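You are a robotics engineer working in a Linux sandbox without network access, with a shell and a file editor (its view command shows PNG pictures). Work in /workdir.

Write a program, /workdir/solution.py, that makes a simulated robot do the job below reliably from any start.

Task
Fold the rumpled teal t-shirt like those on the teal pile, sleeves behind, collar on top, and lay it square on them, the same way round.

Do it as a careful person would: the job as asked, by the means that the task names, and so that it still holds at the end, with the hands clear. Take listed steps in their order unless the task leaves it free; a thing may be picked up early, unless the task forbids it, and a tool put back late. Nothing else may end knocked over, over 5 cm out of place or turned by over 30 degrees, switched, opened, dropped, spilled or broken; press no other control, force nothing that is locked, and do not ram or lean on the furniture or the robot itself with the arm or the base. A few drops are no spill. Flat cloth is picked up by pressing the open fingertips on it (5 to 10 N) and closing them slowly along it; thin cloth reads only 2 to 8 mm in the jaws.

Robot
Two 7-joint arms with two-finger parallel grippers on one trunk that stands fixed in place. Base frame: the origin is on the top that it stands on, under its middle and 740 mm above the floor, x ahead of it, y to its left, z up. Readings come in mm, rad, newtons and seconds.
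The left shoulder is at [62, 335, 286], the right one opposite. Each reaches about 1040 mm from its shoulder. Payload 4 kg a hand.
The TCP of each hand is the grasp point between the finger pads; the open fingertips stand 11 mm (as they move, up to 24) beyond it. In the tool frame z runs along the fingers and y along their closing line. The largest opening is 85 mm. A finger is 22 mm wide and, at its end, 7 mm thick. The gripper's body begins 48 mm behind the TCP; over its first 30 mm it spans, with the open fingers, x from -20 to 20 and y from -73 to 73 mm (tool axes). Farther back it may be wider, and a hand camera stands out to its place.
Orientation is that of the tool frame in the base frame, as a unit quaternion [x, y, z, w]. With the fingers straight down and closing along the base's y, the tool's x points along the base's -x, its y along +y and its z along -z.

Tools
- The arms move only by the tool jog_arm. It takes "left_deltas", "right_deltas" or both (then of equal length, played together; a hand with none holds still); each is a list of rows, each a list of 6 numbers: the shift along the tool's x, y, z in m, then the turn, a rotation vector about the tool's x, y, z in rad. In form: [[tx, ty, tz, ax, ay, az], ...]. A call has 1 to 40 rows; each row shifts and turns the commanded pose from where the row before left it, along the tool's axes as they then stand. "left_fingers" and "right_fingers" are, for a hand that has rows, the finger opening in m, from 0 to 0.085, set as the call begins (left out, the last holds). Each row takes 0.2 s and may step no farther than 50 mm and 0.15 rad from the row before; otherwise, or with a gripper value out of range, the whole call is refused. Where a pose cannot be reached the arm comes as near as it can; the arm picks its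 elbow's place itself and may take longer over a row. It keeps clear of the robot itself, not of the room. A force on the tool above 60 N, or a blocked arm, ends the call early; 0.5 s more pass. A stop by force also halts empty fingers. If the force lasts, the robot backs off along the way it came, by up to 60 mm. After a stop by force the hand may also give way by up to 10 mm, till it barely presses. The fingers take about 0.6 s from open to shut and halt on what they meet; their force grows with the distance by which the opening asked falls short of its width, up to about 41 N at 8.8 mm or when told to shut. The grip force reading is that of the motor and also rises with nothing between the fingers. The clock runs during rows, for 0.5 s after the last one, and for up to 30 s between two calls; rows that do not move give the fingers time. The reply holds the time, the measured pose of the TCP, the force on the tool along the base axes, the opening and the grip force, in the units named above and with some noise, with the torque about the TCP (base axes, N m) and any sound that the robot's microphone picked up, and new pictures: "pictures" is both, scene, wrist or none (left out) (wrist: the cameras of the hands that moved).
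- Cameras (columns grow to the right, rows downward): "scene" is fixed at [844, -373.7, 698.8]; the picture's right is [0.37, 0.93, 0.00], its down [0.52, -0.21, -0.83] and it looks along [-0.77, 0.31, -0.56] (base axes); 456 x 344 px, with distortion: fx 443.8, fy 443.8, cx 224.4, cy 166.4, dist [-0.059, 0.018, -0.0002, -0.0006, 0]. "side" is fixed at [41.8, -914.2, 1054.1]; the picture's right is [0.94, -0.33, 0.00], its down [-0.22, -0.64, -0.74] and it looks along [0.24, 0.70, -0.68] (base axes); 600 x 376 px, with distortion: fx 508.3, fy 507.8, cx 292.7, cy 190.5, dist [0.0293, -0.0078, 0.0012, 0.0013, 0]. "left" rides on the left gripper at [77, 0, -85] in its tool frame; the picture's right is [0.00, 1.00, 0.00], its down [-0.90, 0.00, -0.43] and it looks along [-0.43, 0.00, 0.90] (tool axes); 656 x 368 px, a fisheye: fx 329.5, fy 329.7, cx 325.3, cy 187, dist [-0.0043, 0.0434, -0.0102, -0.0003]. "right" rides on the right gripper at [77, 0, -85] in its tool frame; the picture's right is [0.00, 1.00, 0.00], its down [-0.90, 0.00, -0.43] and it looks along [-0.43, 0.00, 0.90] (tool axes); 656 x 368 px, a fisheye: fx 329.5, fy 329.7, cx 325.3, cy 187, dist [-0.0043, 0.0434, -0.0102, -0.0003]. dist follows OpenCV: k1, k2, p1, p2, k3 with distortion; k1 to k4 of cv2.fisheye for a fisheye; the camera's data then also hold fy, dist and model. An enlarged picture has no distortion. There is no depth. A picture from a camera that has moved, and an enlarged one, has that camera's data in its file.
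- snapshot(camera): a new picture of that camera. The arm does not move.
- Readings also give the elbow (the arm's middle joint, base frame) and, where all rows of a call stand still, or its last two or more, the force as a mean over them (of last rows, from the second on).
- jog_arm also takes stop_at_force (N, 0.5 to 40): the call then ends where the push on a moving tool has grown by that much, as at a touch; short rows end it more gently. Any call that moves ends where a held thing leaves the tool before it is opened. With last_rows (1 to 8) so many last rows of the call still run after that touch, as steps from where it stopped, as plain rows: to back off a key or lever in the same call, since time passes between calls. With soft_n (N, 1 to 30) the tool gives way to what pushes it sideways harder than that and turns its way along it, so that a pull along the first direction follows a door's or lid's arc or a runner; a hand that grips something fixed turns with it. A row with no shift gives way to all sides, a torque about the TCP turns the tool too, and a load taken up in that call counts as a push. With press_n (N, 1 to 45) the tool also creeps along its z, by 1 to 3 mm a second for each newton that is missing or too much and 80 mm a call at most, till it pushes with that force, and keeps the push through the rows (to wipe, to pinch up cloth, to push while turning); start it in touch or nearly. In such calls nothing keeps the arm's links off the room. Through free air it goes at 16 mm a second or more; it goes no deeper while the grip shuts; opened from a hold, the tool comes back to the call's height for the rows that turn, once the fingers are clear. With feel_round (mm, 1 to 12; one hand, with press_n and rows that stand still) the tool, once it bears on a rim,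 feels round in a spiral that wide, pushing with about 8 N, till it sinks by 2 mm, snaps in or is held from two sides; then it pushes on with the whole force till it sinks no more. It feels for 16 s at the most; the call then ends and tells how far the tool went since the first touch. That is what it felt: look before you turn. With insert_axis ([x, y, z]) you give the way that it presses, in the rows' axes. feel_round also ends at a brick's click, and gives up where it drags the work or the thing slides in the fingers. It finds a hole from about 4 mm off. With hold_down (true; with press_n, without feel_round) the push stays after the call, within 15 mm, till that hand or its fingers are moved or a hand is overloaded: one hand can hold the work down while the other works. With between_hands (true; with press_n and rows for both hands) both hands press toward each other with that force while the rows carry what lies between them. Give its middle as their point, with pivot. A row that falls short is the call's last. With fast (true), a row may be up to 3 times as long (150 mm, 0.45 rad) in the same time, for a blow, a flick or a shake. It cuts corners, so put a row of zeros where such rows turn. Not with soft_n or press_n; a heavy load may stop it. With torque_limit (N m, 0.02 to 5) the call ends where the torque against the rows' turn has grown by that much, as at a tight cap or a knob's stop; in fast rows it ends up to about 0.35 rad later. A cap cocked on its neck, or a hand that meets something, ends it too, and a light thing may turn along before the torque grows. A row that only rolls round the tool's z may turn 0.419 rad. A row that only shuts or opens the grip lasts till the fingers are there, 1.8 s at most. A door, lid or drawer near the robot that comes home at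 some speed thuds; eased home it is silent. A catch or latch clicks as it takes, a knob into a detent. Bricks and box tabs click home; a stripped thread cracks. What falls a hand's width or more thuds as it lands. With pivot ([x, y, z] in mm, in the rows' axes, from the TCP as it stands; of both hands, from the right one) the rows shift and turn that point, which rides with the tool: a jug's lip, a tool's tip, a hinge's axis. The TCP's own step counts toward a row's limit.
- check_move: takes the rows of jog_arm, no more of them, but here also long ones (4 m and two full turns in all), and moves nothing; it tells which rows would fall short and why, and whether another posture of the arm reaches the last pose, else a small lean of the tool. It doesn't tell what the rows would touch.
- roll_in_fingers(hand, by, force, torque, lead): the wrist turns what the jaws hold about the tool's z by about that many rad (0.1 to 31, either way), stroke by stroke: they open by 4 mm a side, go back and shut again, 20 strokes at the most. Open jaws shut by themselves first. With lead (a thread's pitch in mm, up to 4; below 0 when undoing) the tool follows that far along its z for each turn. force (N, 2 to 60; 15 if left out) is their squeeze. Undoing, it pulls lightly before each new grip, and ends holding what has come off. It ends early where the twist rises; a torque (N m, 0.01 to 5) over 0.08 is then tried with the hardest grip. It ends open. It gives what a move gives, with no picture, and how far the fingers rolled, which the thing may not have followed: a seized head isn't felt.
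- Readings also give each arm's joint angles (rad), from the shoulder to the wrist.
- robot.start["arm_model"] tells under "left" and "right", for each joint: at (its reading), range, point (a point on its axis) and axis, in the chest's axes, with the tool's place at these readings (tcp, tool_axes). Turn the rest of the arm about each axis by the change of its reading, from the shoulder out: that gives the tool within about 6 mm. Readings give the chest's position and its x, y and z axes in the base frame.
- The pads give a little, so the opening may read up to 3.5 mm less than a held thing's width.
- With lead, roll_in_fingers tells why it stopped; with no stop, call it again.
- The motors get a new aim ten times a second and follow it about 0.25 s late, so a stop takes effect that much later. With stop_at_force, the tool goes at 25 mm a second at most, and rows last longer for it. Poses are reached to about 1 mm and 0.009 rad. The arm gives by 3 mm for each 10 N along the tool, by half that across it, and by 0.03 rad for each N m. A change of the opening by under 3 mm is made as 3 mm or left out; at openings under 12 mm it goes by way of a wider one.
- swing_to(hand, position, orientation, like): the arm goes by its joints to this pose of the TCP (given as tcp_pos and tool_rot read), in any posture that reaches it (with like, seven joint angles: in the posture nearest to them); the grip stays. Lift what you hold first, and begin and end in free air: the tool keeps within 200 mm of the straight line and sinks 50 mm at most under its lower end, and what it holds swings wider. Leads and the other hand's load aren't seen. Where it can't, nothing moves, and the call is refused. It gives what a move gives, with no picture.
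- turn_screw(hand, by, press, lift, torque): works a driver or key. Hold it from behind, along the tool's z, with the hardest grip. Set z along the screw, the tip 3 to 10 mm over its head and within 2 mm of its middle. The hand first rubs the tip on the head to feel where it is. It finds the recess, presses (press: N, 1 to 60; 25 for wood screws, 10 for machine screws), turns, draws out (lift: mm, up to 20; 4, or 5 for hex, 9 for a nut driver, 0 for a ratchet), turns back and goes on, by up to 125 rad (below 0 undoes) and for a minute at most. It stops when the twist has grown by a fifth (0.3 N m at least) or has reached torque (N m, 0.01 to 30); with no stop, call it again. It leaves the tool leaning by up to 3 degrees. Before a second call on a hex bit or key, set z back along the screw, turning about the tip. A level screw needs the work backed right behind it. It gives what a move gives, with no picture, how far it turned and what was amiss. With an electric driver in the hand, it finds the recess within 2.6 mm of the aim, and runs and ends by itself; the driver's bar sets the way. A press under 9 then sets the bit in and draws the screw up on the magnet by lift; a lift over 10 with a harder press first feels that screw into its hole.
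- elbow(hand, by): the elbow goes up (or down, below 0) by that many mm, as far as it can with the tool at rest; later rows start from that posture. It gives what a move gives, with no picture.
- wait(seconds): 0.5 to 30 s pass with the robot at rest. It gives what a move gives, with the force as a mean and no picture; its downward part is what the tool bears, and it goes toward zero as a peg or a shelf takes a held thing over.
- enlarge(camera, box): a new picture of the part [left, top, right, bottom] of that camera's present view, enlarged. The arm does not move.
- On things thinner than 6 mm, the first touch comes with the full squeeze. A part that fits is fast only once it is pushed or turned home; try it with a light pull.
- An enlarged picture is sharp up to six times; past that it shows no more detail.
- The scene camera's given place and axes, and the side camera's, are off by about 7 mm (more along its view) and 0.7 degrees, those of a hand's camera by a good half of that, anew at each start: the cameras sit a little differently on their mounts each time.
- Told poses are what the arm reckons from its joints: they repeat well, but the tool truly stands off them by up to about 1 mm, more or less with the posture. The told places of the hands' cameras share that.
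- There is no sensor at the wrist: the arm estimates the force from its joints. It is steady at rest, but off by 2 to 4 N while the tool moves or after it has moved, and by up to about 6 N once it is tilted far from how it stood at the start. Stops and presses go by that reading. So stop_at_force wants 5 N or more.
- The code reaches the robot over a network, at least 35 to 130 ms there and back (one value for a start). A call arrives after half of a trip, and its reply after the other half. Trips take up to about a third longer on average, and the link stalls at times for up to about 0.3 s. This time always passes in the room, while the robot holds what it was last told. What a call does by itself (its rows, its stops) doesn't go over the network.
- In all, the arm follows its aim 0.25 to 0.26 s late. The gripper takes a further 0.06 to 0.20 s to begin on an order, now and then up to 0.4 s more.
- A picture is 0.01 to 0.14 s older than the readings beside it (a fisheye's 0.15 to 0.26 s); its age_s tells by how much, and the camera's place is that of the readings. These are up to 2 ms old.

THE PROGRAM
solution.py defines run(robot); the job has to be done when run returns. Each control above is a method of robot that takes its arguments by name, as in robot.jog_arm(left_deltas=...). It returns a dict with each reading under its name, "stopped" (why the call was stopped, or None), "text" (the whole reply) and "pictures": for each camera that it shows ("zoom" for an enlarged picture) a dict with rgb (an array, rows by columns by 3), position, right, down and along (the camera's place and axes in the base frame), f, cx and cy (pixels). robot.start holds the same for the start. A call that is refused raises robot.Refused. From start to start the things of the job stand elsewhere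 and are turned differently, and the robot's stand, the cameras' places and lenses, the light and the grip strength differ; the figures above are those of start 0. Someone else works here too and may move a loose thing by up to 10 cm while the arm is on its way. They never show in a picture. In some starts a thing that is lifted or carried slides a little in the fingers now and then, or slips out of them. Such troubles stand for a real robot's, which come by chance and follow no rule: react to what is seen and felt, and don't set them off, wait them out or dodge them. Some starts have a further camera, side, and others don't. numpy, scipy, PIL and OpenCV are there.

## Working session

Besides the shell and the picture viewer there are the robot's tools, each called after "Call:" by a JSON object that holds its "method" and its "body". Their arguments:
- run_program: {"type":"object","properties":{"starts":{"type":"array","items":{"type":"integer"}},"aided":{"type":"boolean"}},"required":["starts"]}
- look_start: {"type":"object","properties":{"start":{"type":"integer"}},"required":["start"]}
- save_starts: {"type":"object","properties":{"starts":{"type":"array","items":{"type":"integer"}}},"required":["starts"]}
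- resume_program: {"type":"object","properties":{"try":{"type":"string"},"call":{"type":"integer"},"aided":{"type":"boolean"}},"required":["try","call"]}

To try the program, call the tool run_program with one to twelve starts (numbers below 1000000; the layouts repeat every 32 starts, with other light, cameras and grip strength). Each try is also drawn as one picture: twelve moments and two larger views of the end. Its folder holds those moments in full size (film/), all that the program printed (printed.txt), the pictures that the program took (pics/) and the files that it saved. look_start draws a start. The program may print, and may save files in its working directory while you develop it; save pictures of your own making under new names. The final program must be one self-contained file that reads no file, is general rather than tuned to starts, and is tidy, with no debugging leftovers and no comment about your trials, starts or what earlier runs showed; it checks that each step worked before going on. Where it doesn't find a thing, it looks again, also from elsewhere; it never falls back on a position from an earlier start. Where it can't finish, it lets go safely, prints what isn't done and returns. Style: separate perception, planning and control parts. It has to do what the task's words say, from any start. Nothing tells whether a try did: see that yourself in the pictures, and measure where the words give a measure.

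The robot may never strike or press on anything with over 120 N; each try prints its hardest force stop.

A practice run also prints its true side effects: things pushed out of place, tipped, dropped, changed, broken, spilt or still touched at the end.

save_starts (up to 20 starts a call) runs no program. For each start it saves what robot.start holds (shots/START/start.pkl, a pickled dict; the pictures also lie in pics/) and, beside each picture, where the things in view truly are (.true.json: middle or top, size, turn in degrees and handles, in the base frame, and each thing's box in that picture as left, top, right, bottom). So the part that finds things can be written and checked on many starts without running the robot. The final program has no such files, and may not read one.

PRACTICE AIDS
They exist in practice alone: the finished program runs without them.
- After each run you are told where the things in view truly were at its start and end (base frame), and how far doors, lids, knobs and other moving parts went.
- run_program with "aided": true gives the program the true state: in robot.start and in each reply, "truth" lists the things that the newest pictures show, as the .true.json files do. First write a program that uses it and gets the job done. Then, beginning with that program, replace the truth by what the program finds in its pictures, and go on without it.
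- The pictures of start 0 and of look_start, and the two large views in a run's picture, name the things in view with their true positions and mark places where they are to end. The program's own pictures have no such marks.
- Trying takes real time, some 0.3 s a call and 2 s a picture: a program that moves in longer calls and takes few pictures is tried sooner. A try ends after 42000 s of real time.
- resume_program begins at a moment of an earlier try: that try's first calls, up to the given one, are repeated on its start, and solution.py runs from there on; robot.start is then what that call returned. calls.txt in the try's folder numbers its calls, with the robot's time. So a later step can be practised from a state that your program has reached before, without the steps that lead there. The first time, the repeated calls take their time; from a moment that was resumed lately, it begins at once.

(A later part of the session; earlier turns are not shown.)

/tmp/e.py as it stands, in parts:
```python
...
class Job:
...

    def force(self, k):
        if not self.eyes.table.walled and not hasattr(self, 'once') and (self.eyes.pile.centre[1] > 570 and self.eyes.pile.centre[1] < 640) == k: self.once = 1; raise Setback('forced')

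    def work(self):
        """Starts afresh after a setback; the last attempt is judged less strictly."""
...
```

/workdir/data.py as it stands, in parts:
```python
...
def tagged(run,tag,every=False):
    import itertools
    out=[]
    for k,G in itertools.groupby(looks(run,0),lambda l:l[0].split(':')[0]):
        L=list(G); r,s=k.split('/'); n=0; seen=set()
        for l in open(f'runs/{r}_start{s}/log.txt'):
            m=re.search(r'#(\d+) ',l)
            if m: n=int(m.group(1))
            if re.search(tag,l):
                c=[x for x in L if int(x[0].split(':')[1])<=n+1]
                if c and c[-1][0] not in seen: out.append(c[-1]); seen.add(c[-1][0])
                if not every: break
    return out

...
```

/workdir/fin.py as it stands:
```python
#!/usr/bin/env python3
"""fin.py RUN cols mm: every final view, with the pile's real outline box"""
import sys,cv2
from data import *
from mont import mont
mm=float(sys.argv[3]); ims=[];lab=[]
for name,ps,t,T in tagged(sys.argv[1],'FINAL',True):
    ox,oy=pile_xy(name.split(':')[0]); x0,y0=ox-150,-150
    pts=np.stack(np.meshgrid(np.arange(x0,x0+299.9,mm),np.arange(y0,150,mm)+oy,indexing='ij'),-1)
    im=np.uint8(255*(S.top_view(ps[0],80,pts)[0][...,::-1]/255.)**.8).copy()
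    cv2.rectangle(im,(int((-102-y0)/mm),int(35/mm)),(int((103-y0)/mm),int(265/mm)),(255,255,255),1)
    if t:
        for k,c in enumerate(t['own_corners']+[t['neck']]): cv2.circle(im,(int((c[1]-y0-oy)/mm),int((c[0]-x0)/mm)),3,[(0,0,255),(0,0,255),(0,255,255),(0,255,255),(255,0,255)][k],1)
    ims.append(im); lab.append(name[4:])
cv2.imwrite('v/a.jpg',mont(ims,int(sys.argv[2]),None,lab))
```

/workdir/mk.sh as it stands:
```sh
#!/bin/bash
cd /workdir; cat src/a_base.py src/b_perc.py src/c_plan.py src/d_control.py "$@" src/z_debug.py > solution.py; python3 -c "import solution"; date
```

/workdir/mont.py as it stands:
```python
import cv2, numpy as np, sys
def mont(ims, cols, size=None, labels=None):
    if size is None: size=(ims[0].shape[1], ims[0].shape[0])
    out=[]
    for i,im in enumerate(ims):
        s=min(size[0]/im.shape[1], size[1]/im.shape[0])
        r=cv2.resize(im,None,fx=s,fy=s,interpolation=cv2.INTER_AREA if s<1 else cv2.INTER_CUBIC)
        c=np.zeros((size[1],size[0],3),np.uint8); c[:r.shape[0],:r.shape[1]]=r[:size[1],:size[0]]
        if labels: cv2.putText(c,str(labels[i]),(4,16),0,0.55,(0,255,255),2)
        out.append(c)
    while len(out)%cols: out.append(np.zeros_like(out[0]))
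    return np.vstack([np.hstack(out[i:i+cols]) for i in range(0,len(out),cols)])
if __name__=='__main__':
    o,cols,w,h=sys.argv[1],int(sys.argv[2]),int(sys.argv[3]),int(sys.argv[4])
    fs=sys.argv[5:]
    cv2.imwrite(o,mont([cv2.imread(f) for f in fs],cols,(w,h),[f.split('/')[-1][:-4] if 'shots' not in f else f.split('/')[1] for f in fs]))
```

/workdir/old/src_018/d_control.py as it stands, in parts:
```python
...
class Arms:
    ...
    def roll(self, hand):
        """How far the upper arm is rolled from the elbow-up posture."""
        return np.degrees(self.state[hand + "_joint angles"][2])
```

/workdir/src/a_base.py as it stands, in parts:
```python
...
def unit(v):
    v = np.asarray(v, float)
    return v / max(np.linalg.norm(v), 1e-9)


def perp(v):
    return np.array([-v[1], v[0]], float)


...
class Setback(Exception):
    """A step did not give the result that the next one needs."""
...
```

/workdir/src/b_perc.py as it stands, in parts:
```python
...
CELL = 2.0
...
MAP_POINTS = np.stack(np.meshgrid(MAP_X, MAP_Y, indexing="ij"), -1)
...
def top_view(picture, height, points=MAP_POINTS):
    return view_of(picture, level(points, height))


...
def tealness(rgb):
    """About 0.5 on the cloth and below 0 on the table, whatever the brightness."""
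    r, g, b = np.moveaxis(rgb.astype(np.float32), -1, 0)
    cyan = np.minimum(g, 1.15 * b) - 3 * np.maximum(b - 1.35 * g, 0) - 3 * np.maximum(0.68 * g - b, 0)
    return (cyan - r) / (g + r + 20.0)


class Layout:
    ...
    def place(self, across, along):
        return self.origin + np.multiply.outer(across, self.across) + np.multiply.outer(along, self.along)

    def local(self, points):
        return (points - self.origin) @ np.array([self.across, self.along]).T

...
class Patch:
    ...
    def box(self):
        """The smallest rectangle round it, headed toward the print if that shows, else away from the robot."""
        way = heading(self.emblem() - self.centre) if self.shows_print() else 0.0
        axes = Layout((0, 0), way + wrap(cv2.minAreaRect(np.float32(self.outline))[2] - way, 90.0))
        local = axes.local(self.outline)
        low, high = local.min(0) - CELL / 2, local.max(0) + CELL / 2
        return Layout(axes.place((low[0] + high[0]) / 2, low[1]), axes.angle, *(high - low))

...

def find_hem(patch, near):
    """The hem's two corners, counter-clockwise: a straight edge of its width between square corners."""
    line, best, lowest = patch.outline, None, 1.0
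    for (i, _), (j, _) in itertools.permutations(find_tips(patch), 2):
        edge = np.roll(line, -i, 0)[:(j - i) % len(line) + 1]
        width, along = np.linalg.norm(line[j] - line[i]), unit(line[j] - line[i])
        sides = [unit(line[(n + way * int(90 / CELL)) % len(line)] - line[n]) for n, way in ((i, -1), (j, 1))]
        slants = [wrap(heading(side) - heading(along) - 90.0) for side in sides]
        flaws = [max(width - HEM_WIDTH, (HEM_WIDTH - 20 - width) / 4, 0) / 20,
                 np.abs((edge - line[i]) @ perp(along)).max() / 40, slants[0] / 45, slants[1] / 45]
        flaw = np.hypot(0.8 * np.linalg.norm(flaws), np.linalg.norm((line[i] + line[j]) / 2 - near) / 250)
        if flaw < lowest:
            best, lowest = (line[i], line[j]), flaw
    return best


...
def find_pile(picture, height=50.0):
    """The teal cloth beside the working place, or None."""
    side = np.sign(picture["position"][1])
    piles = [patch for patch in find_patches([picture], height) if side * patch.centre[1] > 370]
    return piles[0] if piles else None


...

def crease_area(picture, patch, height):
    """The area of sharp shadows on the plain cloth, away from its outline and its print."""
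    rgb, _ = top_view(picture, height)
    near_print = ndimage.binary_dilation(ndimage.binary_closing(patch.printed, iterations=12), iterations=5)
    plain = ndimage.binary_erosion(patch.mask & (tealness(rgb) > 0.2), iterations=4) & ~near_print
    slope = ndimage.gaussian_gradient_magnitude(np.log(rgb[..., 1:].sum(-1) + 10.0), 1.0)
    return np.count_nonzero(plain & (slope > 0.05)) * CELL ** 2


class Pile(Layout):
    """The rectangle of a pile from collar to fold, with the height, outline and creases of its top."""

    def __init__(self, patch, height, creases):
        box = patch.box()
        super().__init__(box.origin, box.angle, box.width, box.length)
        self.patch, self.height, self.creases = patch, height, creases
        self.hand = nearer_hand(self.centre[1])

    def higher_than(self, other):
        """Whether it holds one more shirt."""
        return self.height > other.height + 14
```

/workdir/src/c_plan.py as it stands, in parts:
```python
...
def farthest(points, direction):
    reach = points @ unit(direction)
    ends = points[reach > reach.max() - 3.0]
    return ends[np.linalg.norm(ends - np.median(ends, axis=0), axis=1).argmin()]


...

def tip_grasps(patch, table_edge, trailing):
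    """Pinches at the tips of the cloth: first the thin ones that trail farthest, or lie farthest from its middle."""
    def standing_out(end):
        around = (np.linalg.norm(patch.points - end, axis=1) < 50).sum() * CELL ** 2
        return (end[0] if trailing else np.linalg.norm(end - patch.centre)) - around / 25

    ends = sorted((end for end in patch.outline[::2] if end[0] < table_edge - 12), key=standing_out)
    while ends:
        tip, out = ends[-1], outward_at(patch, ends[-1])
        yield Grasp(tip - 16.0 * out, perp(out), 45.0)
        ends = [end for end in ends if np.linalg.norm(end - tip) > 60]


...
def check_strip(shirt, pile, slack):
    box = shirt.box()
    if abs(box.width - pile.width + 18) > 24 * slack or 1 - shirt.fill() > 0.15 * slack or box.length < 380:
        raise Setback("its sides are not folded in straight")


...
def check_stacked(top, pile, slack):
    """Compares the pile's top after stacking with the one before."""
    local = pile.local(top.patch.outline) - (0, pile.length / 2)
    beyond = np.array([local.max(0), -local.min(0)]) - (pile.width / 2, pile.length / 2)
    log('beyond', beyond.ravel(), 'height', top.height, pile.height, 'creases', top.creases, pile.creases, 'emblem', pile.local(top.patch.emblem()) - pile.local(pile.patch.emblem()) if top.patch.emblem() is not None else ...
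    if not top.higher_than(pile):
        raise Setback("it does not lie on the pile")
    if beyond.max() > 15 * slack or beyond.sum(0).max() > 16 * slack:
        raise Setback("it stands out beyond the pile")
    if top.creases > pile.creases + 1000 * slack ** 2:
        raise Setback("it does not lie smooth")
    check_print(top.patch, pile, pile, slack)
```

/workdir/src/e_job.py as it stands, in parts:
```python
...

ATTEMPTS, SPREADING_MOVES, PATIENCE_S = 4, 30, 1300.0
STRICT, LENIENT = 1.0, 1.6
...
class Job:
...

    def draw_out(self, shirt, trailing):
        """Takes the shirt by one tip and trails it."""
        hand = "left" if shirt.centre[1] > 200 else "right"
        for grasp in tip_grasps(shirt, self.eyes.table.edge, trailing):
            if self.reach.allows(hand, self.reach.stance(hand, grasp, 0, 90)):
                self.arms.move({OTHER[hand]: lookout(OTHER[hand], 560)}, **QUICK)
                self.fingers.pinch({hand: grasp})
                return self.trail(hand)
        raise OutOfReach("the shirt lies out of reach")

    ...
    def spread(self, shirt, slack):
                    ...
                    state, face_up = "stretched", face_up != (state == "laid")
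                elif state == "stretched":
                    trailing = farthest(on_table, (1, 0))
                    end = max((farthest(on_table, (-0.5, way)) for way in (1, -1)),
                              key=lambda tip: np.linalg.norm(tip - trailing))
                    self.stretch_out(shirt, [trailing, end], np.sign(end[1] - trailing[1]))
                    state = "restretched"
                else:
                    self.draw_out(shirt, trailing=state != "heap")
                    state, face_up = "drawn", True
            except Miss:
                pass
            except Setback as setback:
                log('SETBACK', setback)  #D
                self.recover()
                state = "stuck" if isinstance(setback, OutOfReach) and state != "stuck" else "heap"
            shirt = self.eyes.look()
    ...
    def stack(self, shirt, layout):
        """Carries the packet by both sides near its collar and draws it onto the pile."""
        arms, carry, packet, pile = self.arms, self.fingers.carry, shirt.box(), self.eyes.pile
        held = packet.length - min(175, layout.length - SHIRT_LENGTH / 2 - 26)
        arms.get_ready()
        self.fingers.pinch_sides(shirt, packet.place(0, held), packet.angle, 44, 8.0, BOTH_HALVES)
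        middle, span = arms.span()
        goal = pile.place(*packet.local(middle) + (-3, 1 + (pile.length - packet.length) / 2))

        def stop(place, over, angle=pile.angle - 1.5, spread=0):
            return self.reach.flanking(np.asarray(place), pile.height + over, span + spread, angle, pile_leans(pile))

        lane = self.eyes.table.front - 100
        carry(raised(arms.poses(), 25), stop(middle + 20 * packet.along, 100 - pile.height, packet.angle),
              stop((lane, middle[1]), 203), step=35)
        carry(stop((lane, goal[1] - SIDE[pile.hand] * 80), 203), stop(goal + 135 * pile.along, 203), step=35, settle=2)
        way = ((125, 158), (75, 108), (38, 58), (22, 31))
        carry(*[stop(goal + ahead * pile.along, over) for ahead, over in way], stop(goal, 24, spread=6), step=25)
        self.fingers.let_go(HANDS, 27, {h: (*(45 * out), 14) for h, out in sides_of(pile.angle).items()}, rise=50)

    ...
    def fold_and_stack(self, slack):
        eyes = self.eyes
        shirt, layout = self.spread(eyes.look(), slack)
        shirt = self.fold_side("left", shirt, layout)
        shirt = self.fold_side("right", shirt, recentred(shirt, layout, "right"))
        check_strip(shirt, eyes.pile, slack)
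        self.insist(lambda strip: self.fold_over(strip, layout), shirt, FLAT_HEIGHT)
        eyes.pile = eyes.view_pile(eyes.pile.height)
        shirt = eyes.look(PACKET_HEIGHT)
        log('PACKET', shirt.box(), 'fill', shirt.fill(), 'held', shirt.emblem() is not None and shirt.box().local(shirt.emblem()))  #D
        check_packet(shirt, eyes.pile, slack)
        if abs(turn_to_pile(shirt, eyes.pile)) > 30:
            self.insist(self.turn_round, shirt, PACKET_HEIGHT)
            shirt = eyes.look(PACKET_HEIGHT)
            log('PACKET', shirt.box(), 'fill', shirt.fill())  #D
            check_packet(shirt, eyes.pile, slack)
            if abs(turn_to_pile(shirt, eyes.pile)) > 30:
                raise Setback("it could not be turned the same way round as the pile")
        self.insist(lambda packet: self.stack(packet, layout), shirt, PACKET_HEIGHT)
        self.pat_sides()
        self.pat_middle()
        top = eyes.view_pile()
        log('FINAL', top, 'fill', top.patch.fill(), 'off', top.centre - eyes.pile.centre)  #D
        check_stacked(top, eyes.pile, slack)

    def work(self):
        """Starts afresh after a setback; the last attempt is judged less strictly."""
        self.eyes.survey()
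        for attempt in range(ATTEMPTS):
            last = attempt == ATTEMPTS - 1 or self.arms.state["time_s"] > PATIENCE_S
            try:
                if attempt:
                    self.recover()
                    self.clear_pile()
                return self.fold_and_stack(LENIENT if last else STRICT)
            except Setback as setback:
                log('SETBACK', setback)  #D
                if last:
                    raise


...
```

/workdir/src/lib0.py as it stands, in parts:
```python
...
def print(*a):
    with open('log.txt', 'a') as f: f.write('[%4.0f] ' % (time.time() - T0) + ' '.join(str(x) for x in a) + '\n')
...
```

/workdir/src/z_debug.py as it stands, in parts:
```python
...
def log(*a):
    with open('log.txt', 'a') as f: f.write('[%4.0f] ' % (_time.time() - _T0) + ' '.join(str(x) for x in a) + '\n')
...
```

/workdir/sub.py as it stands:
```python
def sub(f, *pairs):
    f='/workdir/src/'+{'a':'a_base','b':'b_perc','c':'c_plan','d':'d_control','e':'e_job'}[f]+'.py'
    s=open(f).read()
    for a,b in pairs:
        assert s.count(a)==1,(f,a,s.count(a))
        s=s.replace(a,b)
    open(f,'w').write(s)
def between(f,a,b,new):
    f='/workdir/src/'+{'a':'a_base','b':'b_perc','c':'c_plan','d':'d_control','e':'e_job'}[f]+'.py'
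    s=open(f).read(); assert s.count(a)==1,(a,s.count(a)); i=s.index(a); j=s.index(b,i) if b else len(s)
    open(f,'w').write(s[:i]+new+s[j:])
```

View /workdir/v/b.png

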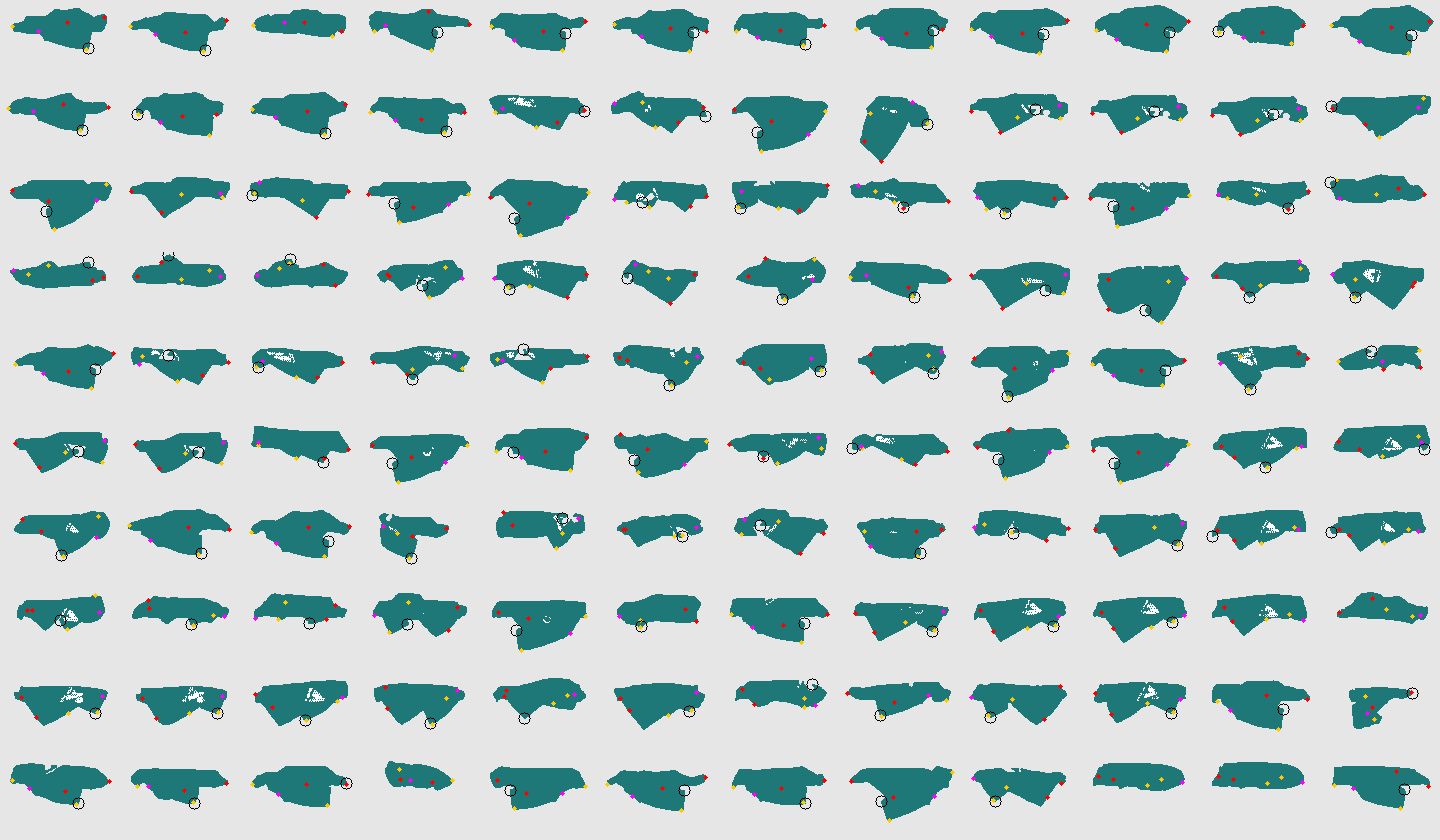

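View /workdir/v/a.png

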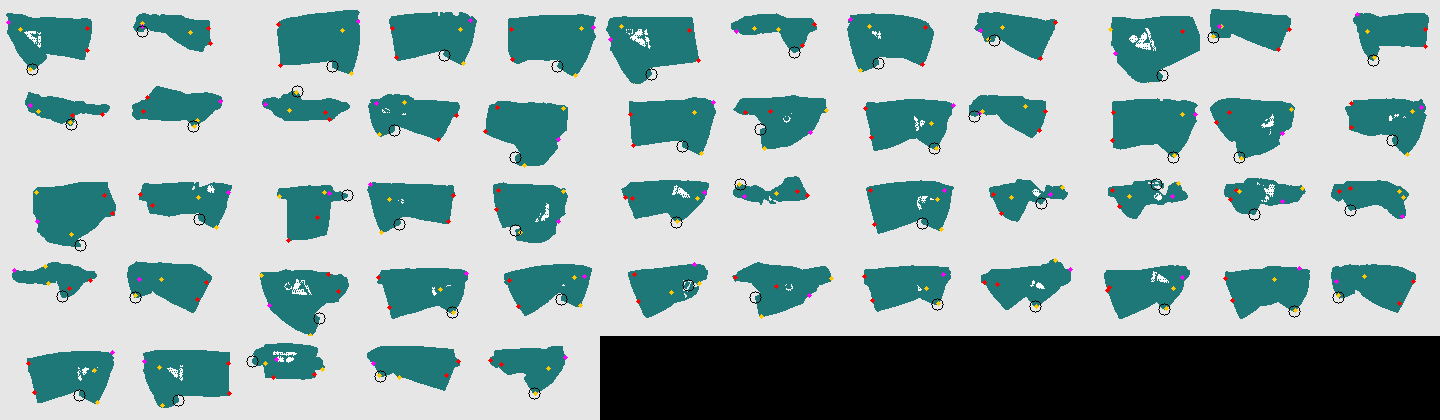

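```bash
cd /workdir && cat > t17.py <<'E'
from t16 import *
def find_sleeve(patch,mind=20,maxd=180,side=True):
    line=np.int32(patch.outline[::4])
    hull=np.sort(cv2.convexHull(line,returnPoints=False),axis=0)
    bays=[(depth/256,line[i],line[j],line[k]) for i,j,k,depth in cv2.convexityDefects(line,hull)[:,0] if not side or line[j][1]>line[i][1]]
    if not bays: return None
    depth,a,b,notch=max(bays,key=lambda b:b[0])
    tip=min((a,b),key=lambda e:np.linalg.norm(e-notch))
    return tip.astype(float) if depth>mind and np.linalg.norm(tip-notch)<maxd else None
def kind(e,t):
    if e is None: return '.'
    c=np.array(t['own_corners']+[t['neck']])[:,:2]; d=np.linalg.norm(c-e,axis=1)
    return 'HHSSN'[d.argmin()] if d.min()<45 else 's' if d[2:4].min()<135 else '-'
for st in ('stretched','restretched'):
    for r,f in (('trail',lambda p:S.farthest(p.points,(1,0))),('notch',find_sleeve),('any',lambda p:find_sleeve(p,side=False)),('deep',lambda p:find_sleeve(p,30,200))):
        o=''.join(kind(f(p),t) for n,s,p,t in D if s==st); print('%-12s%-6s'%(st,r),o,o.count('S'),o.count('H'))
E
python3 t17.py
```

```text
stretched   trail  SSSSSSSsSSSSSSSsHsSHHHHSSHHSSHHHSSHssssSHHSSHSs-SsHHSSS-SsSsHHHSSsSHSSsSSSSSS-HsH-s-sS--SSS----S------SS--SsSSssSSsS-sSS 57 22
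stretched   notch  --.SSHSHSSS-SSHHH-SS...HSSSSSSSHSSs....SSsSSSSsSSHSHSSSSSSSH..HSSSSNSSSNSSHSSSSS.SHHSS-SSSSSSS-.SSSS-SHSSSSHSSH.HSSSS..S 75 18
stretched   any    --.SSHSHSSS-SSHHH-SS...HSSSSSSSHSSsSS-SSSsSSSSsSS.SH-SSSSSS-..HSSSSNSSSNSSHSNSSS.SHHSS-SSSSSSS-.SSSS-SsSSSSHSSH.HSSSS..S 76 15
stretched   deep   --.SSHSHSSS-SSHHH-SSSSSHSSSSSSSHSS.....SSsSSSSsSSHSHSSSSSSSH.HHSSSSNSSS.SSHSSSSSHSHHSS-SS.SSSS-.SSSS-SHSSSSHSSH.HSSSS..S 77 20
restretched trail  SsSSSS-SHSHSSSsHSSS--SSSsSHSsSs-ss-Ns-S---S-----SSs-S 24 4
restretched notch  SNSSSS-SSsSSSS.SSSSSNSSSsSsSsSsSss-NsSSSSsSSSSSSSSsSS 37 0
restretched any    SNSSSS-SSsSSSSSSSSSSNSSSsSsSsSsSsS-NsSSSSsSSSSSSSSsSS 39 0
restretched deep   SNSSSS-SSsSSSS.SSSSSNSSSsSsSsS.Sss-NsSSSSsSSSSSSSSsSS 37 0
```

```bash
cd /workdir && python3 - <<'E'
from sub import *
sub('b',('''def find_hem(patch, near):''','''def stretch_of(line, first, last):
    """The part of a closed line from one index on to another."""
    return np.roll(line, -first, 0)[:(last - first) % len(line) + 1]


def find_sleeve(patch):
    """The likeliest tip of a sleeve: the outline's deepest bay is an armpit, and this is its nearer end."""
    def depths(bay):
        return (bay - bay[0]) @ perp(unit(bay[-1] - bay[0]))

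    hull = np.sort(cv2.convexHull(np.float32(patch.outline), returnPoints=False).ravel())
    bays = [stretch_of(patch.outline, i, j) for i, j in zip(hull, np.roll(hull, -1))]
    bay = max(bays, key=lambda bay: depths(bay).max())
    return min(bay[0], bay[-1], key=lambda end: np.linalg.norm(end - bay[depths(bay).argmax()]))


def find_hem(patch, near):'''),
("edge = np.roll(line, -i, 0)[:(j - i) % len(line) + 1]","edge = stretch_of(line, i, j)"))
between('c','def tip_grasps','    ends = sorted((end for','''def tip_grasps(patch, table_edge, near):
    """Pinches at the tips of the cloth: first those near a given place, else the thin ones far from its middle."""
    def standing_out(end):
        if near is not None:
            return -np.linalg.norm(end - near)
        around = (np.linalg.norm(patch.points - end, axis=1) < 50).sum() * CELL ** 2
        return np.linalg.norm(end - patch.centre) - around / 25

''')
sub('e',("def draw_out(self, shirt, trailing):","def draw_out(self, shirt, near):"),("self.eyes.table.edge, trailing):","self.eyes.table.edge, near):"),
('self.draw_out(shirt, trailing=state != "heap")','self.draw_out(shirt, None if state == "heap" else find_sleeve(shirt))'),
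("goal = pile.place(*packet.local(middle) + (-3, 1 + (pile.length - packet.length) / 2))","goal = pile.place(*packet.local(middle) + (0, 1 + (pile.length - packet.length) / 2)) - (0, 3)"))
E
./mk.sh src/e_job.py; cat >> t17.py <<'E'
print('new               ',''.join(kind(S.find_sleeve(p),t) for n,s,p,t in D if s==st))
E
python3 t17.py | tail -3; ./fin.py 036 5 1.1; for k in 27 59 91 123 155 219 48 52 53; do echo $k $(grep -B6 FINAL runs/036_start$k/log.txt | grep TRUE | sed -E 's/.*top ([0-9.]+).*/\1/' | uniq); done
```

```text
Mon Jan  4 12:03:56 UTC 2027
restretched any    SNSSSS-SSsSSSSSSSSSSNSSSsSsSsSsSsS-NsSSSSsSSSSSSSSsSS 39 0
restretched deep   SNSSSS-SSsSSSS.SSSSSNSSSsSsSsS.Sss-NsSSSSsSSSSSSSSsSS 37 0
new                SNSSSS-SSsSSSSSSSSSSNS-SsSsSsSsSsS-NsSSSSsSSSSSSSSsSS
27 93.0
59 98.0
91 100.0
123 95.0
155 96.0 95.0
219 96.0 97.0
48 95.0
52 98.0 99.0
53 96.0
```

View /workdir/v/a.jpg

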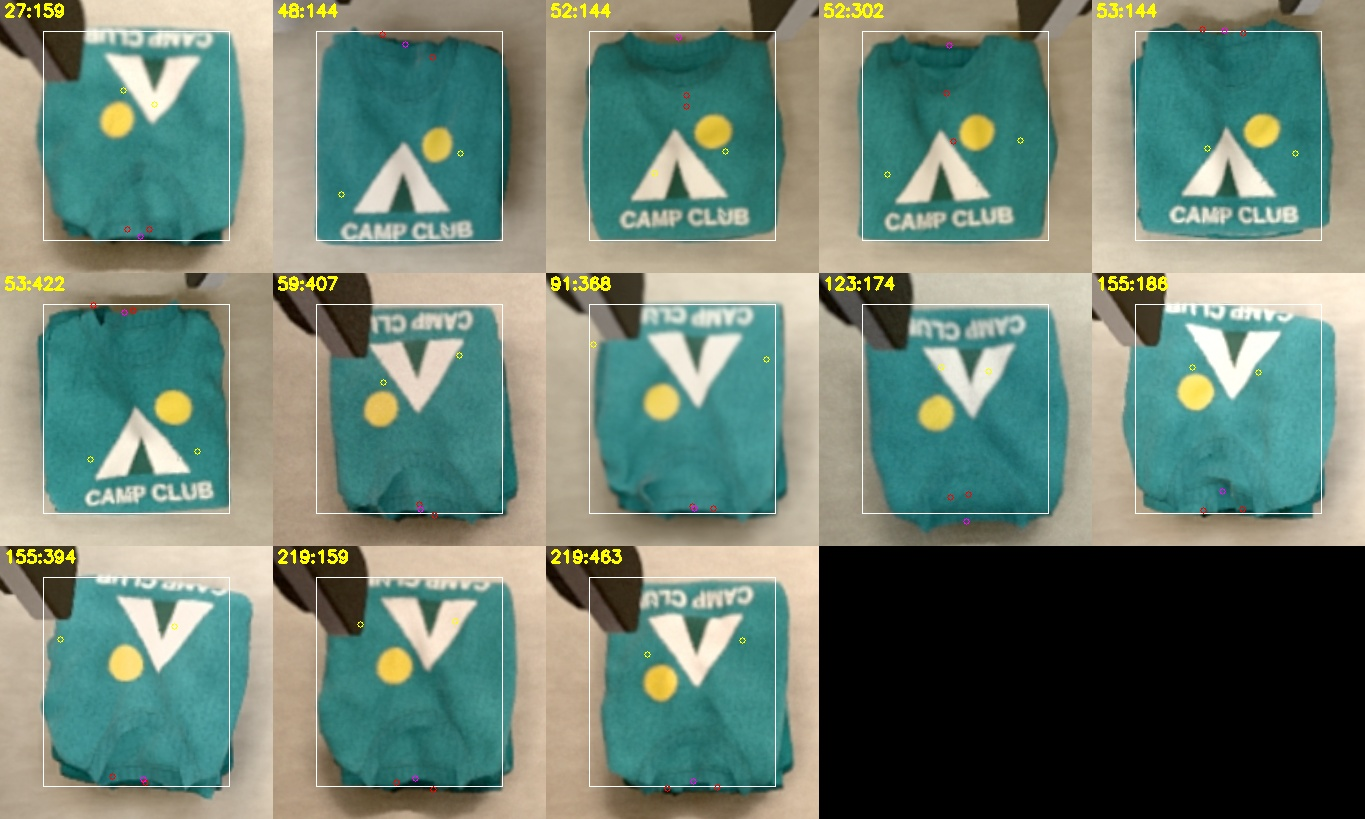

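```bash
cd /workdir && python3 - <<'E'
from sub import *
between('b','def crease_area','class Pile','''def crease_area(picture, patch, height):
    """The area of sharp shadows on a folded shirt, away from its outline, its collar and its print."""
    rgb, _ = top_view(picture, height)
    near_print = ndimage.binary_dilation(ndimage.binary_closing(patch.printed, iterations=12), iterations=5)
    near_collar = patch.box().local(MAP_POINTS)[..., 1] < 60
    plain = ndimage.binary_erosion(patch.mask & (tealness(rgb) > 0.2), iterations=7) & ~near_print & ~near_collar
    slope = ndimage.gaussian_gradient_magnitude(np.log(rgb[..., 1:].sum(-1) + 10.0), 1.0)
    return np.count_nonzero(plain & (slope > 0.05)) * CELL ** 2


''')
t=open('/workdir/data.py').read()
t=t.replace("                if c and c[-1][0] not in seen:","                if tag=='FINAL' and int(r)>=36: c=c[:-1]\n                if c and c[-1][0] not in seen:")
open('/workdir/data.py','w').write(t)
E
./mk.sh src/e_job.py; cat > t18.py <<'E'
from data import *
import cv2
from mont import mont
R=[]
for name,ps,t,T in tagged('022,023,024,025,026,027,028,029,030,031,032,035,036','FINAL',True):
    p=S.find_pile(ps[0],82)
    if p is None: continue
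    c=S.crease_area(ps[0],p,82); o=p.centre
    pts=np.stack(np.meshgrid(np.arange(-140,140,1.4)+o[0],np.arange(-140,140,1.4)+o[1],indexing='ij'),-1)
    R.append((c,name,np.uint8(255*(S.top_view(ps[0],80,pts)[0][...,::-1]/255.)**.8).copy(),t and t['top_z']))
R.sort(key=lambda r:-r[0]); print([int(r[0]) for r in R])
cv2.imwrite('v/a.jpg',mont([r[2] for r in R[:21]],7,None,['%s %d z%s'%(r[1].split(':')[0],r[0],r[3]) for r in R[:21]]))
E
python3 t18.py
```

```text
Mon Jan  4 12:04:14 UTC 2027Traceback (most recent call last):
  File "/workdir/t18.py", line 5, in <module>
    for name,ps,t,T in tagged('022,023,024,025,026,027,028,029,030,031,032,035,036','FINAL',True):
                       ~~~~~~^^^^^^^^^^^^^^^^^^^^^^^^^^^^^^^^^^^^^^^^^^^^^^^^^^^^^^^^^^^^^^^^^^^^
  File "/workdir/data.py", line 34, in tagged
    for k,G in itertools.groupby(looks(run,0),lambda l:l[0].split(':')[0]):
                                 ~~~~~^^^^^^^
  File "/workdir/data.py", line 11, in looks
    M=mounts(d); last=-5
  File "/workdir/data.py", line 4, in mounts
    for l in open(d+'/log.txt'):
             ~~~~^^^^^^^^^^^^^^
FileNotFoundError: [Errno 2] No such file or directory: 'runs/025_start14/log.txt'
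```

View /workdir/v/a.jpg

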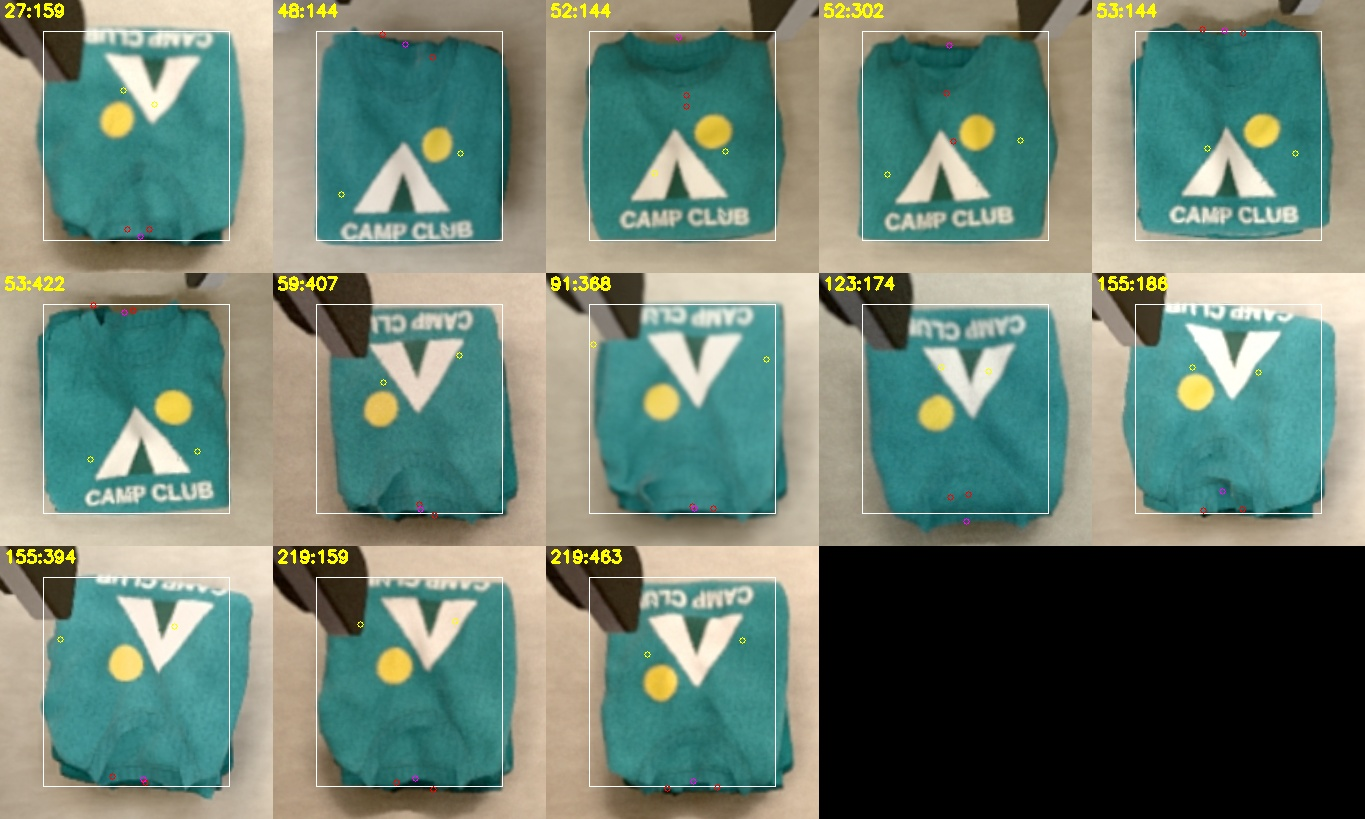

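```bash
cd /workdir && sed -i "s/'022,023,024,025,/'022,023,024,/" t18.py && python3 t18.py
```

```text
bash:  9549 Killed                     python3 t18.py
```

View /workdir/v/a.jpg

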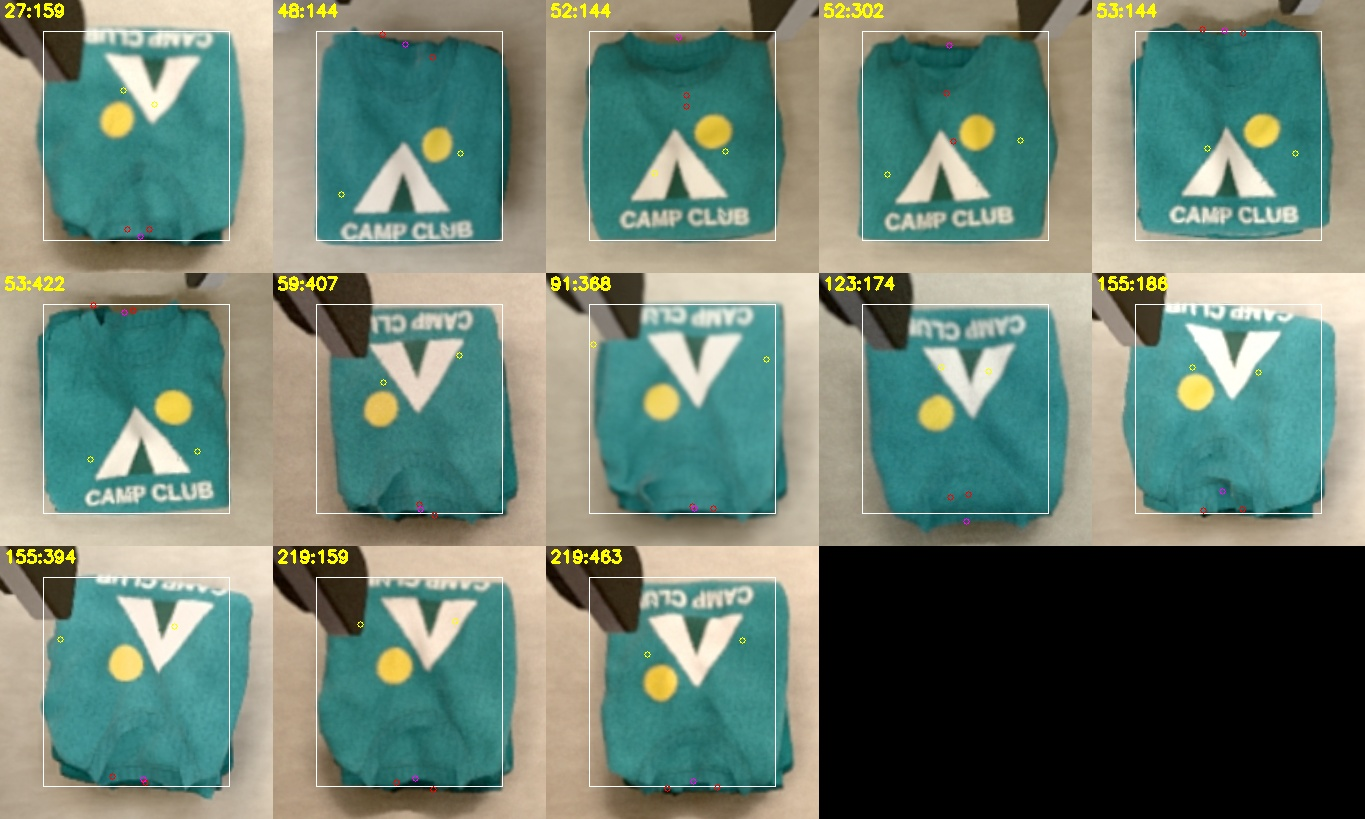

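```bash
cd /workdir && python3 - <<'E'
t=open('t18.py').read()
import re
t=re.sub(r"in tagged\('.*?','FINAL',True\):","in (x for f in sorted(glob.glob('runs/0[23]*/log.txt')) if f[5:8]>='022' for x in tagged(f.split('/')[1],'FINAL',True)):",t)
open('t18.py','w').write(t)
E
python3 t18.py; df -h . | tail -1
```

```text
[1648, 916, 664, 640, 524, 520, 480, 456, 420, 400, 392, 336, 332, 316, 308, 284, 268, 256, 244, 236, 224, 220, 212, 208, 204, 196, 176, 176, 176, 172, 160, 152, 144, 140, 120, 120, 112, 104, 100, 76, 64, 60, 56, 56, 56, 56, 52, 52, 48, 48, 48, 44, 44, 40, 32, 32, 28, 28, 28, 24, 20, 20, 20, 20, 20, 20, 20, 20, 20, 16, 16, 12, 12, 8, 8, 8, 8, 8, 8, 8, 8, 8, 8, 4, 4, 4, 4, 0, 0, 0, 0, 0, 0, 0, 0, 0, 0, 0, 0, 0, 0, 0, 0, 0, 0, 0, 0, 0, 0, 0]
/dev/vda        252G   12G   71G  14% /
```

View /workdir/v/a.jpg

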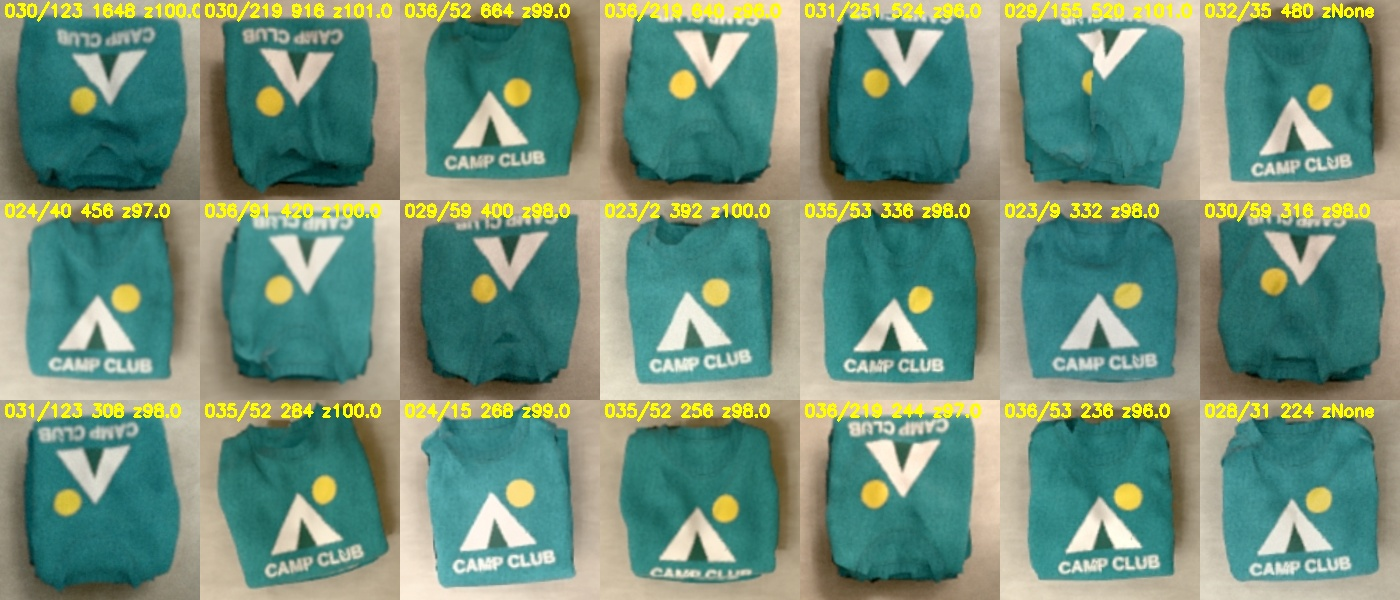

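```bash
cd /workdir && python3 - <<'E'
from sub import *
sub('c',("pile.creases + 1000 * slack","pile.creases + 800 * slack"))
t=open('/workdir/src/e_job.py').read()
t=t.replace("        check_stacked(top, eyes.pile, slack)\n","        check_stacked(top, eyes.pile, slack)\n        self.force(0)\n")
t=t.replace("        check_strip(shirt, eyes.pile, slack)\n","        check_strip(shirt, eyes.pile, slack)\n        self.force(1)\n")
t=t.replace("    def work(self):","    def force(self, k):\n        if not self.eyes.table.walled and not hasattr(self, 'once') and (self.eyes.pile.centre[1] > 550 and self.eyes.pile.centre[1] < 640) == k: self.once = 1; raise Setback('forced')\n\n    def work(self):")
t=t.replace("PATIENCE_S = 4, 30, 1300.0","PATIENCE_S = 2, 22, 1300.0")
open('/tmp/e.py','w').write(t)
E
./mk.sh /tmp/e.py
```

```text
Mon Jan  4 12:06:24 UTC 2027
```

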